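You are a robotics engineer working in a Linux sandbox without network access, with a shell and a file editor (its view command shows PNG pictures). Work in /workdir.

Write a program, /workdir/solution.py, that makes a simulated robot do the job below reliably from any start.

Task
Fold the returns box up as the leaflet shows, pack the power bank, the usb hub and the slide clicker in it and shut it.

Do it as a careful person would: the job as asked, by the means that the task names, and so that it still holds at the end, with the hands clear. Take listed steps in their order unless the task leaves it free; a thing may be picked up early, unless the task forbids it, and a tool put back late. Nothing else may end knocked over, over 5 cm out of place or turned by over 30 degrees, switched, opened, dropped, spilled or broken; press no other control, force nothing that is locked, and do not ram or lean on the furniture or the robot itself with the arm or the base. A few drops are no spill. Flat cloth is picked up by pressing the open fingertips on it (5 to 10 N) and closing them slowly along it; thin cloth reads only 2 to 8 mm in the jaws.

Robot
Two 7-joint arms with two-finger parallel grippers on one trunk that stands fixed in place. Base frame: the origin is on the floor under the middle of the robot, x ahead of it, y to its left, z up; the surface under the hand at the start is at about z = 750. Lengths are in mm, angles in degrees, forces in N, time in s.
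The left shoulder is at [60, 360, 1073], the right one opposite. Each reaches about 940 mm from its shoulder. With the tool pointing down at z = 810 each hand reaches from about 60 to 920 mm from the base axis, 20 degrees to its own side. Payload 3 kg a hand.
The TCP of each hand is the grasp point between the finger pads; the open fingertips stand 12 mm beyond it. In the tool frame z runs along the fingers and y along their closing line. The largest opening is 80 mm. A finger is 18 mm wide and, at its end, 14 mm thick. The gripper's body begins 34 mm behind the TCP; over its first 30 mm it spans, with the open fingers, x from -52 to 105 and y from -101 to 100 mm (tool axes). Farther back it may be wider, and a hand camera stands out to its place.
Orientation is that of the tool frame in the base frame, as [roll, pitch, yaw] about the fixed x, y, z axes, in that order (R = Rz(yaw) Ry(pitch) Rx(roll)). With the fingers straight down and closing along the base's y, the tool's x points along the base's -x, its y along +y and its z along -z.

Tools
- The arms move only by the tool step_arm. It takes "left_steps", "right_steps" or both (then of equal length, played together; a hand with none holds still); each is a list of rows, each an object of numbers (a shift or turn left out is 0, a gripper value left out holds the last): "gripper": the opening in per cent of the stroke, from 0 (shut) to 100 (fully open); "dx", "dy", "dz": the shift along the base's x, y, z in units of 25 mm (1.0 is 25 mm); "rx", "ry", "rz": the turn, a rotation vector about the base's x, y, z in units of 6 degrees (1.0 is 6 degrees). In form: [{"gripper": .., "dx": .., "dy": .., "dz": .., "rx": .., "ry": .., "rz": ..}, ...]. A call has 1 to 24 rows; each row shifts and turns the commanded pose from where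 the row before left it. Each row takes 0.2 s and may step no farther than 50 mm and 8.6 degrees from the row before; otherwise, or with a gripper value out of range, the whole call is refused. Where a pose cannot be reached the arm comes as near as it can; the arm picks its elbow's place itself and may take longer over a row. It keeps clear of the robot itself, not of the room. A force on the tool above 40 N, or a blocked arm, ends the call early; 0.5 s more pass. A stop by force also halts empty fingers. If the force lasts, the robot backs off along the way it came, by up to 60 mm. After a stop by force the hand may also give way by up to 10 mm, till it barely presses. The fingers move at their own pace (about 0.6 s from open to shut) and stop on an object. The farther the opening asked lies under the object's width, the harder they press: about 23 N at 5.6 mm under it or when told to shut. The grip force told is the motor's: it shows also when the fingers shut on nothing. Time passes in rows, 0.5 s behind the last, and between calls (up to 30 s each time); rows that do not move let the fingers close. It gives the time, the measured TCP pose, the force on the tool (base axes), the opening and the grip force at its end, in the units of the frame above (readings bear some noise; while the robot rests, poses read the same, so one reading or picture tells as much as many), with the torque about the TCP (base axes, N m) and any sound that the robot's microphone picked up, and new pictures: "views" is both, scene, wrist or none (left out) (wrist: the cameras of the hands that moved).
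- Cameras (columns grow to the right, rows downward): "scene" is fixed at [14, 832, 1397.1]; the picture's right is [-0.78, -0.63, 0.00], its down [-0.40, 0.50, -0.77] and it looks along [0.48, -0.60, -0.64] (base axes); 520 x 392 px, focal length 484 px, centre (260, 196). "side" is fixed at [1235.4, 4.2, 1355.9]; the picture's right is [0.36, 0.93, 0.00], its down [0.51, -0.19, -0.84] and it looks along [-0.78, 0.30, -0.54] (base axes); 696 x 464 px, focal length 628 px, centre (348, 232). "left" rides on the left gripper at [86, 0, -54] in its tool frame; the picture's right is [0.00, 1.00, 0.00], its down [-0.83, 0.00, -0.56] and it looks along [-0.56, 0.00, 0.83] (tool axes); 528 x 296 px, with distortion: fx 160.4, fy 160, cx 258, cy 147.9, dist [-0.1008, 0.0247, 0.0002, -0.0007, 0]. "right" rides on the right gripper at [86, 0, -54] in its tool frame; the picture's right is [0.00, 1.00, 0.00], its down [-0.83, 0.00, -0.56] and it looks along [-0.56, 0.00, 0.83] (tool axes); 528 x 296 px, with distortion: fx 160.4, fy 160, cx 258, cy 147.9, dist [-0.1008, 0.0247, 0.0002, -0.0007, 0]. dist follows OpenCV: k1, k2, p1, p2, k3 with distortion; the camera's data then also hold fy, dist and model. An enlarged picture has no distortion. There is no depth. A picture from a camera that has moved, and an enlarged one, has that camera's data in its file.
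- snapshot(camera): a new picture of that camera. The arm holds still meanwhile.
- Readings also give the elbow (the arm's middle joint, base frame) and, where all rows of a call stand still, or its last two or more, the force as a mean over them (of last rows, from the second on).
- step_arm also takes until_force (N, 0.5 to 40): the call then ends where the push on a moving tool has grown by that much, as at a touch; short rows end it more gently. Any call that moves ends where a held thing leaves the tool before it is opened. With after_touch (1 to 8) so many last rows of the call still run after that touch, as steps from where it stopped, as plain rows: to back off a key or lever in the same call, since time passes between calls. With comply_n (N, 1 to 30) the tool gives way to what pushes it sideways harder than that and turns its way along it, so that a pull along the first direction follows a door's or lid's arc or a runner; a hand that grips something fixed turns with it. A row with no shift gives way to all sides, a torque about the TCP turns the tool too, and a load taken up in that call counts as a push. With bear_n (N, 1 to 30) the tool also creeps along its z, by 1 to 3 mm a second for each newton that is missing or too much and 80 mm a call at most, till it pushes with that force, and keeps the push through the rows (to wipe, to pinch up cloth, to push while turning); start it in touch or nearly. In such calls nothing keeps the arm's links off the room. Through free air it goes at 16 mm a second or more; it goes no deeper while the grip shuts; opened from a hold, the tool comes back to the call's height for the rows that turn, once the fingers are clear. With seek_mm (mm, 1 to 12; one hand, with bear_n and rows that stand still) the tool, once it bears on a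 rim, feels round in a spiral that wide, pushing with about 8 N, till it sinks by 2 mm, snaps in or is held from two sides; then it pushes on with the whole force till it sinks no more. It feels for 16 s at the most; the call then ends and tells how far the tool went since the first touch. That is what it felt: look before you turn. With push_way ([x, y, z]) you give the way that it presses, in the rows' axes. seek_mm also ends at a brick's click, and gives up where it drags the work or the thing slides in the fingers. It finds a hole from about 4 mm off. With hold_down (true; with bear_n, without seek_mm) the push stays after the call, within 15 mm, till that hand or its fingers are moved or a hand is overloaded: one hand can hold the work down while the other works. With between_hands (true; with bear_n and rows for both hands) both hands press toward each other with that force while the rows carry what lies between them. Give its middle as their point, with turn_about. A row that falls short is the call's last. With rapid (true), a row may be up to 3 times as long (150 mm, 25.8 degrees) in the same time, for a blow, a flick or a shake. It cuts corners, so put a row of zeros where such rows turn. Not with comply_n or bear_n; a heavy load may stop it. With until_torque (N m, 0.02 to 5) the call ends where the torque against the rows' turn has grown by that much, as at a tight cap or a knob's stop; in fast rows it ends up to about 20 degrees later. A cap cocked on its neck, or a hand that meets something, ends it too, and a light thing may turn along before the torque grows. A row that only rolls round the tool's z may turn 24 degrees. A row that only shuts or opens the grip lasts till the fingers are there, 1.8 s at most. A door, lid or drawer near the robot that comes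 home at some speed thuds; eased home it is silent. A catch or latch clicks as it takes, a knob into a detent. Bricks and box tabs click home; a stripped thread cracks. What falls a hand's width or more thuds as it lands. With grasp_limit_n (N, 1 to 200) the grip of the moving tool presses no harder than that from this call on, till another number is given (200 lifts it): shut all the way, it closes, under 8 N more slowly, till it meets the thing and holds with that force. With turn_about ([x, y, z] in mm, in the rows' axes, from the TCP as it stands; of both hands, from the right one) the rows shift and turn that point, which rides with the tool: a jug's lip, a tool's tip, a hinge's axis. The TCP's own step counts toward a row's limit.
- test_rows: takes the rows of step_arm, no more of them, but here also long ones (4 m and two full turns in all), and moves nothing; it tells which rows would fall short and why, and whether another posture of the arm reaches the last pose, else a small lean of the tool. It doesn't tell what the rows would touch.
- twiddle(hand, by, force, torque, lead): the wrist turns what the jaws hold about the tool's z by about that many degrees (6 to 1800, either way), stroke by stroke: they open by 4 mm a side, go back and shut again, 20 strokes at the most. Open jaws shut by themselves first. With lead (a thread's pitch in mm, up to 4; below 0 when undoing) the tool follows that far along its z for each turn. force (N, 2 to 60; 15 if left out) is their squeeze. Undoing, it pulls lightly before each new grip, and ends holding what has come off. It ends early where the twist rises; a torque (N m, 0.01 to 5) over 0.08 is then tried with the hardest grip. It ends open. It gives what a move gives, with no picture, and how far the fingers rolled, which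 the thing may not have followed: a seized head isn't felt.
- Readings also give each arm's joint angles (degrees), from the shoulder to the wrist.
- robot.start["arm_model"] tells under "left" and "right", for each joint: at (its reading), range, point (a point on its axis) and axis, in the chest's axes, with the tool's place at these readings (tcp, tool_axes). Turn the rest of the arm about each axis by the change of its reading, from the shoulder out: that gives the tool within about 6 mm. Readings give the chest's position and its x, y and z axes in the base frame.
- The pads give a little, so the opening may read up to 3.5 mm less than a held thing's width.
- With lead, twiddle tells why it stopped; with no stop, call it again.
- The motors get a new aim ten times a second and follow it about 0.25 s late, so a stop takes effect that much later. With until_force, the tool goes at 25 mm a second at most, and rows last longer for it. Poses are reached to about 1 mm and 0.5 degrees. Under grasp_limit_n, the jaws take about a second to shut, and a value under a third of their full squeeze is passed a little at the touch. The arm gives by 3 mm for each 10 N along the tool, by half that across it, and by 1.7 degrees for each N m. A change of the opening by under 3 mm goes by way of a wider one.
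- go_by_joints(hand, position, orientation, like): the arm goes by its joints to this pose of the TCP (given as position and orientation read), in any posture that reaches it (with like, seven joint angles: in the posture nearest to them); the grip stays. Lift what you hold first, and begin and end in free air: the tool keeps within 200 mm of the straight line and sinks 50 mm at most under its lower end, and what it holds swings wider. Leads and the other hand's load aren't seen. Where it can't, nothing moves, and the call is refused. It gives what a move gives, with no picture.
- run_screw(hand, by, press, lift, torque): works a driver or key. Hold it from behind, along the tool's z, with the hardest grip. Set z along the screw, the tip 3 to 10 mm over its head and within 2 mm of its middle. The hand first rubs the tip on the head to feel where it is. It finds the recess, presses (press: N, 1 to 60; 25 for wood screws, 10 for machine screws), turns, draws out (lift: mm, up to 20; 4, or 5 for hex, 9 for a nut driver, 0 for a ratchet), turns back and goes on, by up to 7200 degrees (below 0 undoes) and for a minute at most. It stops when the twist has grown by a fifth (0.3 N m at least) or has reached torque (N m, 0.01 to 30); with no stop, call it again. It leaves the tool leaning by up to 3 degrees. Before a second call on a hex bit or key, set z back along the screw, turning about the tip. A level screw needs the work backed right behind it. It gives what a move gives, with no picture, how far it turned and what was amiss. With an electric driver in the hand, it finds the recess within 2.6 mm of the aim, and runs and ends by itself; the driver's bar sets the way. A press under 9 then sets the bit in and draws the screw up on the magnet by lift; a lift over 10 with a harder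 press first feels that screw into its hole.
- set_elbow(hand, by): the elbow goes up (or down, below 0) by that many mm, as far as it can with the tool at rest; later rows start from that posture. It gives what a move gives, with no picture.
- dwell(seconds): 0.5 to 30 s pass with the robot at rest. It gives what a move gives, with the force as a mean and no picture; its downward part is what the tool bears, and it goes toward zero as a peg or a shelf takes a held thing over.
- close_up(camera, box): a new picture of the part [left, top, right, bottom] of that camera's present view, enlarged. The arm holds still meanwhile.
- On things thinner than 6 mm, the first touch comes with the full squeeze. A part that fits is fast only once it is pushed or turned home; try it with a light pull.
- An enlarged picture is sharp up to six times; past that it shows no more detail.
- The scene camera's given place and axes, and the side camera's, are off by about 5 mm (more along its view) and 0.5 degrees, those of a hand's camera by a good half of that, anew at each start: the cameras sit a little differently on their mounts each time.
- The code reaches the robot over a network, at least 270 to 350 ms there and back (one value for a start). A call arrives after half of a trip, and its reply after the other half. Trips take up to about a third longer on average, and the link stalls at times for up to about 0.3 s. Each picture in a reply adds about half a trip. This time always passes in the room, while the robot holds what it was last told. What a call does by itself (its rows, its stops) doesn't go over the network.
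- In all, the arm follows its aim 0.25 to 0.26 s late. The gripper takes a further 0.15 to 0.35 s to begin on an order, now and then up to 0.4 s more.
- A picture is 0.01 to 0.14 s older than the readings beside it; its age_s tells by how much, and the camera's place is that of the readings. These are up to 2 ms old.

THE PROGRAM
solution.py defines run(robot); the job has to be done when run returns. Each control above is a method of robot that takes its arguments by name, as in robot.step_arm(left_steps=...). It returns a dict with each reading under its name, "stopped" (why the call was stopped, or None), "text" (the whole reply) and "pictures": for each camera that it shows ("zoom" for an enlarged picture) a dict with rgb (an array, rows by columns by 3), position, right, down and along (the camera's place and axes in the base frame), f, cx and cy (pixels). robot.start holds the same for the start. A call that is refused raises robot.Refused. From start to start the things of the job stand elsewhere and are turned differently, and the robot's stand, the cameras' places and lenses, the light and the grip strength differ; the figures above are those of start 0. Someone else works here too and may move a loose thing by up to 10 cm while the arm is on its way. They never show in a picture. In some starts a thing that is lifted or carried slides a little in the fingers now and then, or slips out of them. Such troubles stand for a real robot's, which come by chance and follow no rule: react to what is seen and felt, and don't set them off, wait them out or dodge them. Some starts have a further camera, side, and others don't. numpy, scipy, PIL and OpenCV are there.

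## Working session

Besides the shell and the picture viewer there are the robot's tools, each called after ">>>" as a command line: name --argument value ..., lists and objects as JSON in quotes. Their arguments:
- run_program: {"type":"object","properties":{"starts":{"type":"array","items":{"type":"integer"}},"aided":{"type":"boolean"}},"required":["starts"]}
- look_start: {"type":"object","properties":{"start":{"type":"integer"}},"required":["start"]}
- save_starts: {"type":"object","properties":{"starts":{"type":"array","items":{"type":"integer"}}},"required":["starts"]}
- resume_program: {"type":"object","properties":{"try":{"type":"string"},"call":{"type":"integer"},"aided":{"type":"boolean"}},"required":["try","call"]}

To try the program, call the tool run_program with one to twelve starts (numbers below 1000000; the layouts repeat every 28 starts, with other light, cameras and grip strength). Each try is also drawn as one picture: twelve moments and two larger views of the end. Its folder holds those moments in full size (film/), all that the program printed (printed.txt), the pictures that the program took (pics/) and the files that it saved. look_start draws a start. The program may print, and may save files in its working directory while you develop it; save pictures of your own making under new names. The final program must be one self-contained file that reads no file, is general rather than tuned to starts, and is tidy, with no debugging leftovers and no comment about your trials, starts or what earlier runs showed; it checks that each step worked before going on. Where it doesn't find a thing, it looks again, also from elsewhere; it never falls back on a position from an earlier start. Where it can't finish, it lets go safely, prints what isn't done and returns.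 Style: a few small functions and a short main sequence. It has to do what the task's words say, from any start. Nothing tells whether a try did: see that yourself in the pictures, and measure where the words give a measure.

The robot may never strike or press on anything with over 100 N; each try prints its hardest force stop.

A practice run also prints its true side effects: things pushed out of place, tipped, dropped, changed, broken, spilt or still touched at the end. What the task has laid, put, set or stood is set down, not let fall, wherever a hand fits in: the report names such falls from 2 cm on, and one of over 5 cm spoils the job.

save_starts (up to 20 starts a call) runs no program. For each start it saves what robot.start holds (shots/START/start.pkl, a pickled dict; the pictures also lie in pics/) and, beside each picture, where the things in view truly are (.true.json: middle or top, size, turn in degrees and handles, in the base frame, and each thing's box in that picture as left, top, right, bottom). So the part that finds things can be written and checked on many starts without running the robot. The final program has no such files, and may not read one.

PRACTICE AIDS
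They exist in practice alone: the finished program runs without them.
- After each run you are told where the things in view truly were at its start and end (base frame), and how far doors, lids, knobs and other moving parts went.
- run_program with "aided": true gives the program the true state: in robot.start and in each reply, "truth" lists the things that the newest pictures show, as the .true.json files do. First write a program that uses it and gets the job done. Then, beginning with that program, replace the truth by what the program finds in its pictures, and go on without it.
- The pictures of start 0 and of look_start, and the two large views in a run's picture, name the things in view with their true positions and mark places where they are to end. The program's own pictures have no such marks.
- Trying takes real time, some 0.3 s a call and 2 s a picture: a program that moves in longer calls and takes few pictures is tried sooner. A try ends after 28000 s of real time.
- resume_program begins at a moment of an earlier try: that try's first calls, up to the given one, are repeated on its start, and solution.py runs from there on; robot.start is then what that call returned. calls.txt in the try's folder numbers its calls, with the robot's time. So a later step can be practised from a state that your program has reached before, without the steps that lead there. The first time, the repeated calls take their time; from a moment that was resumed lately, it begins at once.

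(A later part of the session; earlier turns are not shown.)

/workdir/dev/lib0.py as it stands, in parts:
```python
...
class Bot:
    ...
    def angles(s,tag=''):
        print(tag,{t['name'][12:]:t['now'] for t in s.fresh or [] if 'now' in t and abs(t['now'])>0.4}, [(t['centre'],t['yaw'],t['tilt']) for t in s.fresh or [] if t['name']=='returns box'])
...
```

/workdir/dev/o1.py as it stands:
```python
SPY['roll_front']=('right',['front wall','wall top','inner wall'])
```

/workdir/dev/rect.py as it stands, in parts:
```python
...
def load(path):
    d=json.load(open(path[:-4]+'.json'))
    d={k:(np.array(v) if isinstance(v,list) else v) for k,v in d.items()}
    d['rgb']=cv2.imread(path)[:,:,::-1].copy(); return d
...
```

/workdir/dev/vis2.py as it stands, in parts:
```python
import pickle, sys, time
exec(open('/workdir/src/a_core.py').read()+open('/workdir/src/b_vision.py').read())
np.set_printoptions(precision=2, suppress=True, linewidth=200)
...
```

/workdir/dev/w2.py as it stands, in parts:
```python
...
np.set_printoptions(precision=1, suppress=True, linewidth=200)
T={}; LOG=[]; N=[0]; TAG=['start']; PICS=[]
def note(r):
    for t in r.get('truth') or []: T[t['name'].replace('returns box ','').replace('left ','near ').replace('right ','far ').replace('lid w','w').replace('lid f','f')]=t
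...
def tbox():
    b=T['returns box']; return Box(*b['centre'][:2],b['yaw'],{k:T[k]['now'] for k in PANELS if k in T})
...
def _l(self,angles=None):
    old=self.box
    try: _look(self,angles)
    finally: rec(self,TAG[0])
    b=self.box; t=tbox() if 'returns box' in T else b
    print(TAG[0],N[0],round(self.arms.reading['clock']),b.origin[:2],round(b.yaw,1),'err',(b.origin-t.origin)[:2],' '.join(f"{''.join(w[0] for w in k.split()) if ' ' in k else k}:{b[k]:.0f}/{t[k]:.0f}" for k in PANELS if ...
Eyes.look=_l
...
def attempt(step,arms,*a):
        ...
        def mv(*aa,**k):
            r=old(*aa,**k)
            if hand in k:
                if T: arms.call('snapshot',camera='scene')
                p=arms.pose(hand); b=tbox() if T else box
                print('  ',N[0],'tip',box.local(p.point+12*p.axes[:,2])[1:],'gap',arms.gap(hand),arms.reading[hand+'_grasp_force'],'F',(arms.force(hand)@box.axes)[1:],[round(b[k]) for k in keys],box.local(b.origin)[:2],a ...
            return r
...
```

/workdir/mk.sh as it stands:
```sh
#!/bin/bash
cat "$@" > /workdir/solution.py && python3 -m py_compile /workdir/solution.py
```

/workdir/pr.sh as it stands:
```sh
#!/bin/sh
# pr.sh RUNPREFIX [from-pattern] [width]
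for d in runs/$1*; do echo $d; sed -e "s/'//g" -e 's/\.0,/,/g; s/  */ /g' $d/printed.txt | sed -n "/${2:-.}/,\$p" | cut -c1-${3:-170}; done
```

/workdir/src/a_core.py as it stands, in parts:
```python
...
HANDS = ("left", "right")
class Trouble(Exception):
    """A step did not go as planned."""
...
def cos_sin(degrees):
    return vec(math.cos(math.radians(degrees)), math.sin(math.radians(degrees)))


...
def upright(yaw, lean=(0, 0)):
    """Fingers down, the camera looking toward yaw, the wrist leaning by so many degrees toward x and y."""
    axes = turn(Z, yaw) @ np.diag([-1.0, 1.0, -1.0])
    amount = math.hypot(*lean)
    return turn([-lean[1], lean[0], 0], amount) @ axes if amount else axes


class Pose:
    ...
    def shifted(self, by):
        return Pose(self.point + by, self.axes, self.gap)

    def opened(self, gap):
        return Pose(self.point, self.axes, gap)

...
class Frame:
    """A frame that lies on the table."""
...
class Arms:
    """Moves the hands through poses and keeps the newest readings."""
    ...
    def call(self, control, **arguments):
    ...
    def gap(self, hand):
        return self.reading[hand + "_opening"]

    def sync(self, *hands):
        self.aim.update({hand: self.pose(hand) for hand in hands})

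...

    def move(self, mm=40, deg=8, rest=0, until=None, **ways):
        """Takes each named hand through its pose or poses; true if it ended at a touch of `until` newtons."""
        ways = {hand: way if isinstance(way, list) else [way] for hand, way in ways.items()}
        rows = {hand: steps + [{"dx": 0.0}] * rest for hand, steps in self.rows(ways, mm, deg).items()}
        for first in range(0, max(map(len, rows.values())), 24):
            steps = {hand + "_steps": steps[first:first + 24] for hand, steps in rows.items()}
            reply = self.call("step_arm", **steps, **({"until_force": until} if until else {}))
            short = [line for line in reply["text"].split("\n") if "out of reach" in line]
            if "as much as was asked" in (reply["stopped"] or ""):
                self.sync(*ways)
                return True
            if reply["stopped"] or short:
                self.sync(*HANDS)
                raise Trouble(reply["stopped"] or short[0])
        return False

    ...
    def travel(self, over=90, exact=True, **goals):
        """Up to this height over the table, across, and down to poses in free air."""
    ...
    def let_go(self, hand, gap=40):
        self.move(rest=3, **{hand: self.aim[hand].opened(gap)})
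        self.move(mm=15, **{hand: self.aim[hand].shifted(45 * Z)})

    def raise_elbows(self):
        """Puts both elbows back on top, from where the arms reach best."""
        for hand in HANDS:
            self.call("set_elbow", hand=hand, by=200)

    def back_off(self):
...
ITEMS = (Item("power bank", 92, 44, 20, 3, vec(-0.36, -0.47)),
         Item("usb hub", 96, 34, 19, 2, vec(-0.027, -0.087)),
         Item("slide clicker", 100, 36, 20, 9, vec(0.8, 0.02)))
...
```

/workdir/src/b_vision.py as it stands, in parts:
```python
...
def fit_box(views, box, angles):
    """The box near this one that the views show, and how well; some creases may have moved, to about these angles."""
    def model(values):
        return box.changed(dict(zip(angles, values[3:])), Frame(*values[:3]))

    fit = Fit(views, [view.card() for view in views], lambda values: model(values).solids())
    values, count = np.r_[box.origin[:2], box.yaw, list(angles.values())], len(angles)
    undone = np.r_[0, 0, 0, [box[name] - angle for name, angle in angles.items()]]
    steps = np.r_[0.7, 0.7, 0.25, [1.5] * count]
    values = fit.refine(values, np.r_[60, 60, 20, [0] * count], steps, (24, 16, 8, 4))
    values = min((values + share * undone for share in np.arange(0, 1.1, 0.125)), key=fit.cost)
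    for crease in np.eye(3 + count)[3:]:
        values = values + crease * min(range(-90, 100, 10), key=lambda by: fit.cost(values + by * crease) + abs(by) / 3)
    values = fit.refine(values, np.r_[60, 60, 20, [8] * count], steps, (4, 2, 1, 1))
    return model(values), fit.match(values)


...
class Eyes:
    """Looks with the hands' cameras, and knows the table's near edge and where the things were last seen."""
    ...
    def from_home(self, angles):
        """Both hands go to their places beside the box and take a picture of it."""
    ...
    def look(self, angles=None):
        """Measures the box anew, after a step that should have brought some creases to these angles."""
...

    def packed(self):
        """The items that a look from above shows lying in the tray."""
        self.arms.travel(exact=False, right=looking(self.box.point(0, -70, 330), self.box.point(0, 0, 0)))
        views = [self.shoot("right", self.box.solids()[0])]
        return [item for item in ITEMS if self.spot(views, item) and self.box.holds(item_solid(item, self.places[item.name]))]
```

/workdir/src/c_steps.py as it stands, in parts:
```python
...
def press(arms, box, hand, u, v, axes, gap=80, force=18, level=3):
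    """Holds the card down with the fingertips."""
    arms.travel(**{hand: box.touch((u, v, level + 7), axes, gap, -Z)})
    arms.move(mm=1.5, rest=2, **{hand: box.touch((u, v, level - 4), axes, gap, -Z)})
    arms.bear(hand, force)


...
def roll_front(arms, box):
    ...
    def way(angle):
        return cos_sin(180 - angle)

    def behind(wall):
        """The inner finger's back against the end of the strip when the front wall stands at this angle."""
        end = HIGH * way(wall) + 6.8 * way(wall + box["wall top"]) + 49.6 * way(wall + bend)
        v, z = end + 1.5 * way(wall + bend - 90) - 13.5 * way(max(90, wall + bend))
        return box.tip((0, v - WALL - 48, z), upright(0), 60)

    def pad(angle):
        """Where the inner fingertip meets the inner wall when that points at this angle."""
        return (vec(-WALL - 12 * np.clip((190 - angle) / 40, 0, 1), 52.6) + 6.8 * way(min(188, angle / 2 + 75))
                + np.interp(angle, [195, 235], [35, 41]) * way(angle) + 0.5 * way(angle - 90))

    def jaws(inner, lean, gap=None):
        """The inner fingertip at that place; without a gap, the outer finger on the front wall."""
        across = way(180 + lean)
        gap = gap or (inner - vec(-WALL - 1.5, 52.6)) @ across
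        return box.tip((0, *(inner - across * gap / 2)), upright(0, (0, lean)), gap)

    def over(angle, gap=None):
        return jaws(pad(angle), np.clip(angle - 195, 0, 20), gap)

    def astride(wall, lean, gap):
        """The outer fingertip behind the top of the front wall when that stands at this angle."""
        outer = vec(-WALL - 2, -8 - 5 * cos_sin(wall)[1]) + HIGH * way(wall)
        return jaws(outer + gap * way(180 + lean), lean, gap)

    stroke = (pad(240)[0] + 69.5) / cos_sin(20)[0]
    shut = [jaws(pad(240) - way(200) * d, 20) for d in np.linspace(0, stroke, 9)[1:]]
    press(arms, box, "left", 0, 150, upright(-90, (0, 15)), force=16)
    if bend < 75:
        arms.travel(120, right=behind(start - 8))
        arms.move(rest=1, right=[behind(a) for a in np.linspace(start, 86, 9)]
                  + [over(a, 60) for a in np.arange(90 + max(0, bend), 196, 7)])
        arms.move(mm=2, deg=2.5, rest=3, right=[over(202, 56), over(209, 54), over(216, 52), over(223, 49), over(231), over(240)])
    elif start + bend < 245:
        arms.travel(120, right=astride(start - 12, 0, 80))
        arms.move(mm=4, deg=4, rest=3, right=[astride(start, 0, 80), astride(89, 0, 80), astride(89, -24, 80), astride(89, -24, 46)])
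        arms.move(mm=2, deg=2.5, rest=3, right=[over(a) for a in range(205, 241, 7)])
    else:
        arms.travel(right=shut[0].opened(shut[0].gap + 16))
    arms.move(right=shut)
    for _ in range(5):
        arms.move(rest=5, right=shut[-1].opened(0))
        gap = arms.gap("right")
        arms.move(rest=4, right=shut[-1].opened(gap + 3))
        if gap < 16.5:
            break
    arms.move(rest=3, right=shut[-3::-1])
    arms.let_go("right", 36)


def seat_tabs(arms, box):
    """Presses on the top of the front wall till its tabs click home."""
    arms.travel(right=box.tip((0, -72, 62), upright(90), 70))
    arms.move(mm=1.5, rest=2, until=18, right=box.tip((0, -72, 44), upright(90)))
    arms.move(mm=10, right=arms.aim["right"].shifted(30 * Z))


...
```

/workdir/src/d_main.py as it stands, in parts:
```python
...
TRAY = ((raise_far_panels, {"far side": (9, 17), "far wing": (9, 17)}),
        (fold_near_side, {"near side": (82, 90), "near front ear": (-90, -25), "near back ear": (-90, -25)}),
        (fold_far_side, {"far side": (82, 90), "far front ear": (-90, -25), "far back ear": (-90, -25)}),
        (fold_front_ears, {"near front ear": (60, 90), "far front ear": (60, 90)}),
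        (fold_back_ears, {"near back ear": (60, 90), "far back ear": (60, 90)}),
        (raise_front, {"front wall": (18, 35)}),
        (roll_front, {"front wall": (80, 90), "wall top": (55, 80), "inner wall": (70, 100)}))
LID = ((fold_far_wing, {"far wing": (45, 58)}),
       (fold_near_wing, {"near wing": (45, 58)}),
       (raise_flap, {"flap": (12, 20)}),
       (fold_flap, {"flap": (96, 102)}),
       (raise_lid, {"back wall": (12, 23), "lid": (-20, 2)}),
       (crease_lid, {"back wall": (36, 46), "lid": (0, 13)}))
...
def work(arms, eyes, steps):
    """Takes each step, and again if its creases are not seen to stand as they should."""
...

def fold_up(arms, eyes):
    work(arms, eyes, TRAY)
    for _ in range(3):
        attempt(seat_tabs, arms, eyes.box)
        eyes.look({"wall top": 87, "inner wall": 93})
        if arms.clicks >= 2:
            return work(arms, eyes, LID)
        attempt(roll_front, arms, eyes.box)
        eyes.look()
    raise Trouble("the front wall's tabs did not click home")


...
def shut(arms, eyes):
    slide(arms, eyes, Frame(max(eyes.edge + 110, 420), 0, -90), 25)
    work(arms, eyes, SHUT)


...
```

```bash
cd /workdir; python3 - <<'EOF'
import json,glob
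for f in sorted(glob.glob('shots/0/pics/*.true.json'))[:1]:
    d=json.load(open(f)); print(d.keys())
    for t in d['things']:
        if 'inner' in t['name'] or 'wall top' in t['name'] or t['name']=='returns box' or 'inside' in t['name'] or 'front' in t['name']: print(t)
EOF
ls v pics | head -80; for r in 044 046 047 048; do ./pr.sh $r . 150 | grep -i -A12 roll | head -24; done
```

```text
dict_keys(['time_s', 'things'])
{'name': 'returns box', 'centre': [491.0, 329.0, 751.0], 'size': [203.0, 153.0, 3.0], 'yaw': -21.0, 'tilt': 0, 'foot_top_z': [750.0, 753.0], 'box': [181, 77, 267, 173]}
{'name': 'returns box inside', 'top': [491.0, 331.0, 753.0], 'size': [176.0, 116.0], 'yaw': -21.0}
{'name': 'returns box left front ear', 'centre': [335.0, 281.0, 751.0], 'handles': [[336.0, 256.0, 751.0]], 'moves': 'turns', 'axis': [-0.93, 0.37, 0.0], 'pivot': [345.0, 308.0, 751.0], 'now': -0.0, 'shut_open': [90.0, 0.0], 'box': [164, 43, 200, 78]}
{'name': 'returns box front wall', 'centre': [453.0, 234.0, 751.0], 'moves': 'turns', 'axis': [-0.93, 0.37, 0.0], 'pivot': [463.0, 258.0, 751.0], 'now': -0.0, 'shut_open': [90.0, 0.0], 'box': [161, 67, 194, 157]}
{'name': 'returns box right front ear', 'centre': [571.0, 188.0, 751.0], 'handles': [[559.0, 168.0, 751.0]], 'moves': 'turns', 'axis': [-0.93, 0.37, 0.0], 'pivot': [583.0, 215.0, 751.0], 'now': -0.0, 'shut_open': [90.0, 0.0], 'box': [158, 151, 183, 170]}
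{'name': 'returns box wall top', 'centre': [443.0, 207.0, 751.0], 'moves': 'turns', 'axis': [-0.93, 0.37, 0.0], 'pivot': [444.0, 211.0, 751.0], 'now': -0.0, 'shut_open': [90.0, 0.0], 'box': [158, 69, 167, 150]}
{'name': 'returns box inner wall', 'centre': [432.0, 181.0, 751.0], 'handles': [[426.0, 165.0, 751.0]], 'moves': 'turns', 'axis': [-0.93, 0.37, 0.0], 'pivot': [441.0, 204.0, 751.0], 'now': -0.0, 'shut_open': [90.0, 0.0], 'box': [134, 61, 164, 149]}
pics:

v:
055_start7_a.png
055_start9_a.png
a.png
b.png
c.png
d.png
flat.png
jam.png
m.png
scenes0.png
scenes1.png
w16.png
395 20 roll right hand would fall short: row 19, 20, 21, 22, 23, 24 (row 19: the arm would meet the other arm; short by 4.0 mm and 8.0 degrees; anothe
395 20 lflap right hand would fall short: row 11, 12, 13, 14, 15, 16, 17 (row 11: the arm would meet the other arm; short by 10.0 mm and 7.0 degrees; 
17.796971548589344
500 55 roll right hand would fall short: row 19, 20, 21, 22, 23, 24 (row 19: the arm would meet the other arm; short by 3.0 mm and 5.0 degrees; anothe
500 55 lflap right hand would fall short: row 11, 12, 13, 14, 15, 16, 17 (row 11: the arm would meet the other arm; short by 9.0 mm and 7.0 degrees; a
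607 95 far left hand would fall short: row 14 (row 14: the arm would meet the other arm; short by 7.0 mm and 0.0 degrees; another posture of the arm r
17.796971548589344
607 95 roll right hand would fall short: row 20, 21, 23 (row 20: the arm would meet the other arm; short by 11.0 mm and 1.0 degrees; another posture o
607 95 lflap right hand would fall short: row 9, 10, 11, 12, 13, 14, 15, 16, 17, 18 (row 9: the arm would meet the other arm; short by 4.0 mm and 3.0 
607 95 flap right hand would fall short: row 3, 4, 5, 6, 7, 8, 9, 10, 11, 12, 13, 14, 15, 16, 17, 18, 19, 20, 21, 22, 23, 24 (row 3: the arm is stretc
CK rolled 193 [[46, -56], [-30, 0]]
 [492, 33, 752] 0.0 0
top 172 630.4 l p[-16.4 0.3 18.8] e[0.5 0.3 3.4] f[ 1.2 1.4 12. ] o30.3 g0.0
 Fwing=104 [492, 34, 752] 0.0 0
top 170 691.6 r p[-18.5 -0.1 19.9] e[-1. -0.1 2.5] f[-0.1 -0.5 0.4] o19.7 g0.1
CK wings 227 [[121, -43], [-46, -32]]
 [521, 35, 751] 2.0 0
TROUBLE in flap the panel is not in the fingers
 [521, 35, 751] 2.0 0
at 712.4 l p[-85.7 448.4 250. ] e[-0.3 0.1 0. ] f[-0.4 0.1 -0.2] o40.4 g0.0 | r p[-96.3 232.2 30.5] e[ 0.7 -0.1 0.1] f[-0.2 0.3 -0.3] o0.1 g21.4
[[-138.2, 45, 120.7, 151.7, -42.7, 63.3, -45.2], [-39.2, 542.2, 1323.2], [69, 49.1, -9.7, 94, 37.9, 26.3, -61.1], [178.1, -93.4, 1219.8]]
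runs/047_start7
 [705, 333, 751] -4.0 0
resume rolled 5.6
 fwall=90 inner wall=101 Nbear=91 Nfear=90 Fbear=90 Ffear=90 Fwing=16 wall top=78 [493, 34, 751] 0.0 0
77.7 101.3
 HEARD heard: click, click
seat 572.4 r p[ 1.4 -71.3 66.8] e[0. 0. 0.] f[-0.5 0.3 2.2] o70.0 g0.1
 inner wall=93 Nside=90 Fside=90 wall top=86 [494, 34, 752] 0.0 0
 [494, 34, 752] 0.0 0
CK seated 203 [[46, -56], [-5, 4]]
 [494, 34, 752] 0.0 0
press 595.2 r p[-31.9 200.4 17.2] e[ 1.7 0.4 10. ] f[-2.4 -5.8 17.8] o80.0 g0.1
bite 603.6 l p[50.5 0.7 14.4] e[0.1 0.7 0.7] f[-0.2 0.4 0.4] o29.8 g0.1
top 176 639.3 l p[-16.1 0.4 18.8] e[1.1 0.4 5.4] f[-0.2 -0.7 12.8] o29.5 g0.2
CK fwing 223 [[120, -44], [-21, -13]]
```

```bash
cd /workdir; python3 - <<'EOF'
p='src/a_core.py'; s=open(p).read()
s=s.replace('''    def move(self, mm=40, deg=8, rest=0, until=None, **ways):
        """Takes each named hand through its pose or poses; true if it ended at a touch of `until` newtons."""
''','''    def move(self, mm=40, deg=8, rest=0, until=None, grip=None, **ways):
        """Takes each named hand through its pose or poses; true if it ended at a touch of `until` newtons."""
        limits = {name: force for name, force in (("until_force", until), ("grasp_limit_n", grip)) if force}
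''')
s=s.replace('''**steps, **({"until_force": until} if until else {}))''','''**steps, **limits)''')
s=s.replace('''    def raise_elbows(self):
        """Puts both elbows back on top, from where the arms reach best."""
        for hand in HANDS:
            self.call("set_elbow", hand=hand, by=200)
''','''    def unwind(self):
        """Brings both arms, with the hands where they are, into the elbow-up posture from which they reach best."""
        for hand in HANDS:
            position, orientation, joints = (self.reading[f"{hand}_{name}"] for name in ("position", "orientation", "joint angles"))
            self.call("go_by_joints", hand=hand, position=position, orientation=orientation, like=[0, -25, 0, 130, 0, *joints[5:]])
        self.sync(*HANDS)
''')
open(p,'w').write(s)
p='src/b_vision.py'; s=open(p).read()
s=s.replace('raise_elbows','unwind'); open(p,'w').write(s)

p='src/c_steps.py'; s=open(p).read()
old=s[s.index('    for _ in range(5):\n        arms.move(rest=5, right=shut[-1].opened(0))'):s.index('def seat_tabs')]
new='''    pinched = shut[-1].opened(0)
    for _ in range(3):
        arms.move(rest=5, grip=200, right=pinched)
        arms.move(rest=3, grip=10, right=pinched)
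        arms.move(mm=1, rest=2, right=pinched.shifted(-4 * Z))
        arms.move(mm=1, rest=2, right=pinched.shifted(-8 * Z))
        arms.move(rest=3, right=pinched.shifted(-8 * Z).opened(arms.gap("right") + 5))
        arms.move(mm=2, rest=1, right=pinched.opened(None))
        if arms.reading["right_grasp_force"] < 2:
            break
    arms.move(rest=3, grip=200, right=shut[-3::-1])
    arms.let_go("right", 36)
    arms.move(rest=2, right=arms.aim["right"].shifted(40 * Z).opened(80))


'''
s=s.replace(old,new); open(p,'w').write(s)

p='dev/w2.py'; s=open(p).read()
s=s.replace("[round(b[k]) for k in keys]","np.array([b[k] for k in keys])")
s=s.replace("'clk',self.arms.clicks)","'clk',self.arms.clicks,*([[round(self.arms.reading[h+'_joint angles'][k]) for k in(0,1,2,4)] for h in HANDS] if JOINTS else []))")
s=s.replace("T={}; LOG","JOINTS=False; T={}; LOG")
open(p,'w').write(s)
EOF
cat > dev/r1.py <<'EOF'
JOINTS=True
def resume(robot,edge):
    arms=Arms(robot); eyes=Eyes(arms); eyes.edge=edge; note(robot.start)
    for c in('scene','left','right'): arms.call('snapshot',camera=c)
    eyes.box=tbox()
    for it in ITEMS:
        if it.name in T: eyes.places[it.name]=Frame(*T[it.name]['centre'][:2],(T[it.name]['yaw']+30)%180-30)
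    return arms,eyes
def tlook(arms,eyes):
    eyes.from_home({}); arms.call('snapshot',camera='scene'); eyes.box=b=tbox(); print('truth',N[0],b.origin[:2],b.yaw,{k:round(v) for k,v in b.angles.items() if abs(v)>3},arms.clicks,[np.round(arms.reading[h+'_joint angles']).tolist() for h in HANDS])
EOF
cat > dev/r2.py <<'EOF'
def run(robot):
    arms,eyes=resume(robot,307)
    tlook(arms,eyes)
    attempt(roll_front,arms,eyes.box); tlook(arms,eyes)
    attempt(seat_tabs,arms,eyes.box); tlook(arms,eyes)
EOF
./mk.sh src/*.py dev/w2.py dev/o1.py dev/r1.py dev/r2.py
```

```text
(no output)
```

>>> resume_program --try "061_start0" --call 226 --aided true

```text
start 0: the program ran to its end; ended at 745 s after 60 calls; force stops 0; side effects: none; picture: runs/062_start0/film.png
truly, at the start (base frame, mm): returns box middle [491.0, 329.0, 751.0], turned -21.0 degrees; power bank middle [508.0, 2.0, 760.0], turned -39.0 degrees; returns box inside top [491.0, 331.0, 753.0], turned -21.0 degrees; usb hub middle [661.0, 117.0, 759.0], turned 81.0 degrees; slide clicker middle [629.0, 3.0, 760.0], turned -115.0 degrees; returns box left side middle [372.0, 376.0, 751.0], turned to 0.0 degrees (shut 90.0, open 0.0); returns box left back ear middle [410.0, 471.0, 751.0], turned to 0.0 degrees (shut 90.0, open 0.0); returns box back wall middle [528.0, 425.0, 751.0], turned to -0.0 degrees (shut 90.0, open 0.0); returns box left front ear middle [335.0, 281.0, 751.0], turned to -0.0 degrees (shut 90.0, open 0.0); returns box left lid wing middle [456.0, 560.0, 751.0], turned to 0.0 degrees (shut 90.0, open 0.0); returns box lid middle [564.0, 515.0, 751.0], turned to 0.0 degrees (shut 90.0, open 0.0); returns box front wall middle [453.0, 234.0, 751.0],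 turned to -0.0 degrees (shut 90.0, open 0.0); returns box right front ear middle [571.0, 188.0, 751.0], turned to -0.0 degrees (shut 90.0, open 0.0); returns box wall top middle [443.0, 207.0, 751.0], turned to -0.0 degrees (shut 90.0, open 0.0); returns box inner wall middle [432.0, 181.0, 751.0], turned to -0.0 degrees (shut 90.0, open 0.0); returns box right side middle [609.0, 283.0, 751.0], turned to 0.0 degrees (shut 90.0, open 0.0)
truly, at the end (base frame, mm): returns box middle [433.0, -22.0, 752.0], turned 1.0 degrees; power bank middle [380.0, -323.0, 760.0], turned 0.0 degrees; returns box inside top [433.0, -20.0, 753.0], turned 1.0 degrees; usb hub middle [561.0, -324.0, 759.0], turned 90.0 degrees; slide clicker middle [469.0, -326.0, 760.0], turned 0.0 degrees; returns box wall top middle [435.0, -95.0, 803.0], turned to 85.6 degrees (shut 90.0, open 0.0); returns box front wall middle [435.0, -98.0, 777.0], turned to 89.4 degrees (shut 90.0, open 0.0); returns box inner wall middle [434.0, -91.0, 778.0], turned to 93.6 degrees (shut 90.0, open 0.0); returns box right front ear middle [507.0, -93.0, 778.0], turned to 89.6 degrees (shut 90.0, open 0.0); returns box lid flap middle [427.0, 270.0, 752.0], turned to 0.2 degrees (shut 90.0, open 0.0); returns box left front ear middle [308.0, -127.0, 752.0], turned to 0.9 degrees (shut 90.0, open 0.0); returns box right side middle [535.0, -19.0, 777.0], turned to 89.1 degrees (shut 90.0, open 0.0)
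truly, parts that move: returns box left side turns from 90 (shut) to 0 (open) degrees: 0 at the start, -36.7 to 7.7 on the way, -0.8 at the end; returns box left back ear turns from 90 (shut) to 0 (open) degrees: 0 at the start, 0 to 6.6 on the way, 1.2 at the end; returns box back wall turns from 90 (shut) to 0 (open) degrees: -0 at the start, -2.1 to 6.8 on the way, -0 at the end; returns box left front ear turns from 90 (shut) to 0 (open) degrees: -0 at the start, -0.3 to 1.7 on the way, 0.9 at the end; returns box left lid wing turns from 90 (shut) to 0 (open) degrees: 0 at the start, 0 to 0.4 on the way, 0.3 at the end; returns box lid turns from 90 (shut) to 0 (open) degrees: 0 at the start, -0.2 to 2.5 on the way, 0 at the end; returns box front wall turns from 90 (shut) to 0 (open) degrees: -0 at the start, -3.3 to 91.2 on the way, 89.4 at the end; returns box right front ear turns from 90 (shut) to 0 (open) degrees: -0 at the start, -24.9 to 152.4 on the way, 89.6 at the end
truth 9 [432. -22.] 1.0 {'front wall': 36, 'far side': 87, 'far front ear': 91} 0 [[-5.0, -28.0, -13.0, 134.0, 19.0, 83.0, -112.0], [18.0, -32.0, -8.0, 140.0, 18.0, 69.0, -86.0]]
   15 tip [-217.    36.5] gap 60.0 0.0 F [ 0.5 -0.2] [36.3  1.3  1.4] [0. 0.] 0
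   17 tip [-219.4   38.9] gap 60.0 0.1 F [-0.2  0. ] [36.3  1.3  1.4] [0. 0.] 0
   20 tip [-67.3  51.8] gap 58.9 0.0 F [-2.9  9.2] [91.2 79.4 15.5] [ 1. -0.] 0
   22 tip [-67.6  26.1] gap 39.6 0.3 F [2.4 3.7] [88.9 97.7 51.5] [ 1. -0.] 0
   24 tip [-75.1  29.7] gap 21.0 17.1 F [6.4 4.8] [89.8 73.9 96.3] [ 1. -1.] 0
   26 tip [-77.6  29.6] gap 14.9 22.9 F [1.1 6. ] [ 90.5  70.7 109.4] [ 1. -1.] 0
   28 tip [-77.6  29.4] gap 15.4 10.4 F [1.5 5.8] [ 90.4  73.4 106.8] [ 1. -1.] 0
   30 tip [-77.5  28.5] gap 15.4 11.2 F [-0.6 11.1] [ 90.5  78.3 102.1] [ 1. -1.] 0
   32 tip [-77.5  24.7] gap 15.4 10.5 F [ 1.  12.3] [ 90.5  79.5 100.9] [ 1. -1.] 2
   34 tip [-77.4  25.2] gap 20.0 0.1 F [-0.4  0.3] [89.5 79.2 99.8] [ 1. -1.] 2
   36 tip [-78.9  28.2] gap 20.7 1.3 F [ 3.  -0.3] [89.6 79.3 99.8] [ 1. -1.] 2
   38 tip [-70.8  25.6] gap 37.3 0.1 F [-0.6 -0.2] [89.5 79.3 99.8] [ 1. -1.] 2
   40 tip [-70.5  25.4] gap 36.4 0.1 F [-1.   0.1] [89.5 79.3 99.8] [ 1. -1.] 2
   42 tip [-70.7  71.3] gap 36.4 0.1 F [-0.2 -0.3] [89.5 79.3 99.8] [ 1. -1.] 2
   44 tip [-68.8 110.1] gap 80.0 0.0 F [0.4 0.9] [89.5 79.3 99.8] [ 1. -1.] 2
truth 50 [433. -23.] 1.0 {'front wall': 90, 'wall top': 79, 'inner wall': 100, 'near side': -7, 'far side': 89, 'far wing': 16, 'far front ear': 90, 'far back ear': 86} 2 [[-1.0, -28.0, -16.0, 134.0, 18.0, 82.0, -111.0], [19.0, -33.0, -9.0, 140.0, 18.0, 70.0, -87.0]]
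truth 60 [433. -22.] 1.0 {'front wall': 89, 'wall top': 86, 'inner wall': 94, 'far side': 89, 'far wing': 16, 'far front ear': 90, 'far back ear': 86} 2 [[-1.0, -29.0, -16.0, 134.0, 16.0, 81.0, -111.0], [18.0, -32.0, -8.0, 140.0, 19.0, 69.0, -87.0]]
```

```bash
cd /workdir; python3 - <<'EOF'
p='src/c_steps.py'; s=open(p).read()
old=s[s.index('    stroke = (pad(240)[0] + 69.5)'):s.index('def seat_tabs')]
new='''    stroke = (pad(240)[0] + 69.5) / cos_sin(20)[0]
    shut = [jaws(pad(240) - way(200) * d, 20) for d in np.linspace(0, stroke, 9)[1:]]
    press(arms, box, "left", 0, 150, upright(-90, (0, 15)), force=18)
    if start > 80:
        arms.travel(right=shut[0].opened(shut[0].gap + 16))
    elif bend > 75:
        arms.travel(120, right=astride(start - 12, 0, 80))
        arms.move(mm=3, deg=4, rest=3, right=[astride(start, 0, 80), astride(92, 0, 80), astride(92, -24, 80), astride(92, -24, 38)])
        arms.move(mm=2, deg=2.5, rest=3, right=[jaws(pad(210) - 8 * way(210), 0), over(224), over(232), over(240)])
    else:
        arms.travel(120, right=behind(start - 8))
        arms.move(rest=1, right=[behind(a) for a in np.linspace(start, 86, 9)]
                  + [over(a, 60) for a in np.arange(90 + max(0, bend), 196, 7)])
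        arms.move(mm=2, deg=2.5, rest=3, right=[over(202, 56), over(209, 54), over(216, 52), over(223, 49), over(231), over(240)])
    arms.move(right=shut)
    for _ in range(4):
        arms.move(rest=5, grip=200, right=shut[-1].opened(0))
        if arms.gap("right") < 17.5:
            arms.move(rest=3, grip=10, right=arms.aim["right"])
            arms.move(mm=1, rest=2, right=arms.aim["right"].shifted(-9 * Z))
        arms.move(rest=3, grip=200, right=arms.aim["right"].opened(arms.gap("right") + 4))
        if arms.clicks >= 2:
            break
        arms.move(mm=3, rest=1, right=shut[-1].opened(None))
    arms.move(rest=3, right=shut[-3::-1])
    arms.let_go("right", 70)


'''
s=s.replace(old,new); open(p,'w').write(s)

p='src/b_vision.py'; s=open(p).read()
s=s.replace('min(range(-90, 100, 10)','min(range(-100, 30, 10)'); open(p,'w').write(s)

p='src/d_main.py'; s=open(p).read()
s=s.replace('''        (raise_front, {"front wall": (18, 35)}),
        (roll_front, {"front wall": (80, 90), "wall top": (55, 80), "inner wall": (70, 100)}))''','''        (raise_front, {"front wall": (18, 35)}))''')
old=s[s.index('def fold_up'):s.index('def pack')]
new='''def lock_front(arms, eyes):
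    for _ in range(4):
        attempt(roll_front, arms, eyes.box)
        eyes.look({"front wall": 90, "wall top": 80, "inner wall": 100})
        if eyes.box["front wall"] > 80:
            attempt(seat_tabs, arms, eyes.box)
            eyes.look({"front wall": 90, "wall top": 86, "inner wall": 94})
            if arms.clicks >= 2 and eyes.box["front wall"] > 80:
                return
    raise Trouble("the front wall's tabs did not click home")


def fold_up(arms, eyes):
    work(arms, eyes, TRAY)
    lock_front(arms, eyes)
    work(arms, eyes, LID)


'''
s=s.replace(old,new); open(p,'w').write(s)
EOF
cat > dev/f1.py <<'EOF'
JOINTS=True
_mv=Arms.move; FORCED=[]
def mv(self,*a,**k):
    if k.get('grip')==200 and not FORCED and round(self.robot.start['left_position'][0]) in (519,490):
        FORCED.append(1); raise Trouble('forced')
    return _mv(self,*a,**k)
Arms.move=mv
EOF
./mk.sh src/*.py dev/w2.py dev/o1.py dev/f1.py
```

```text
(no output)
```

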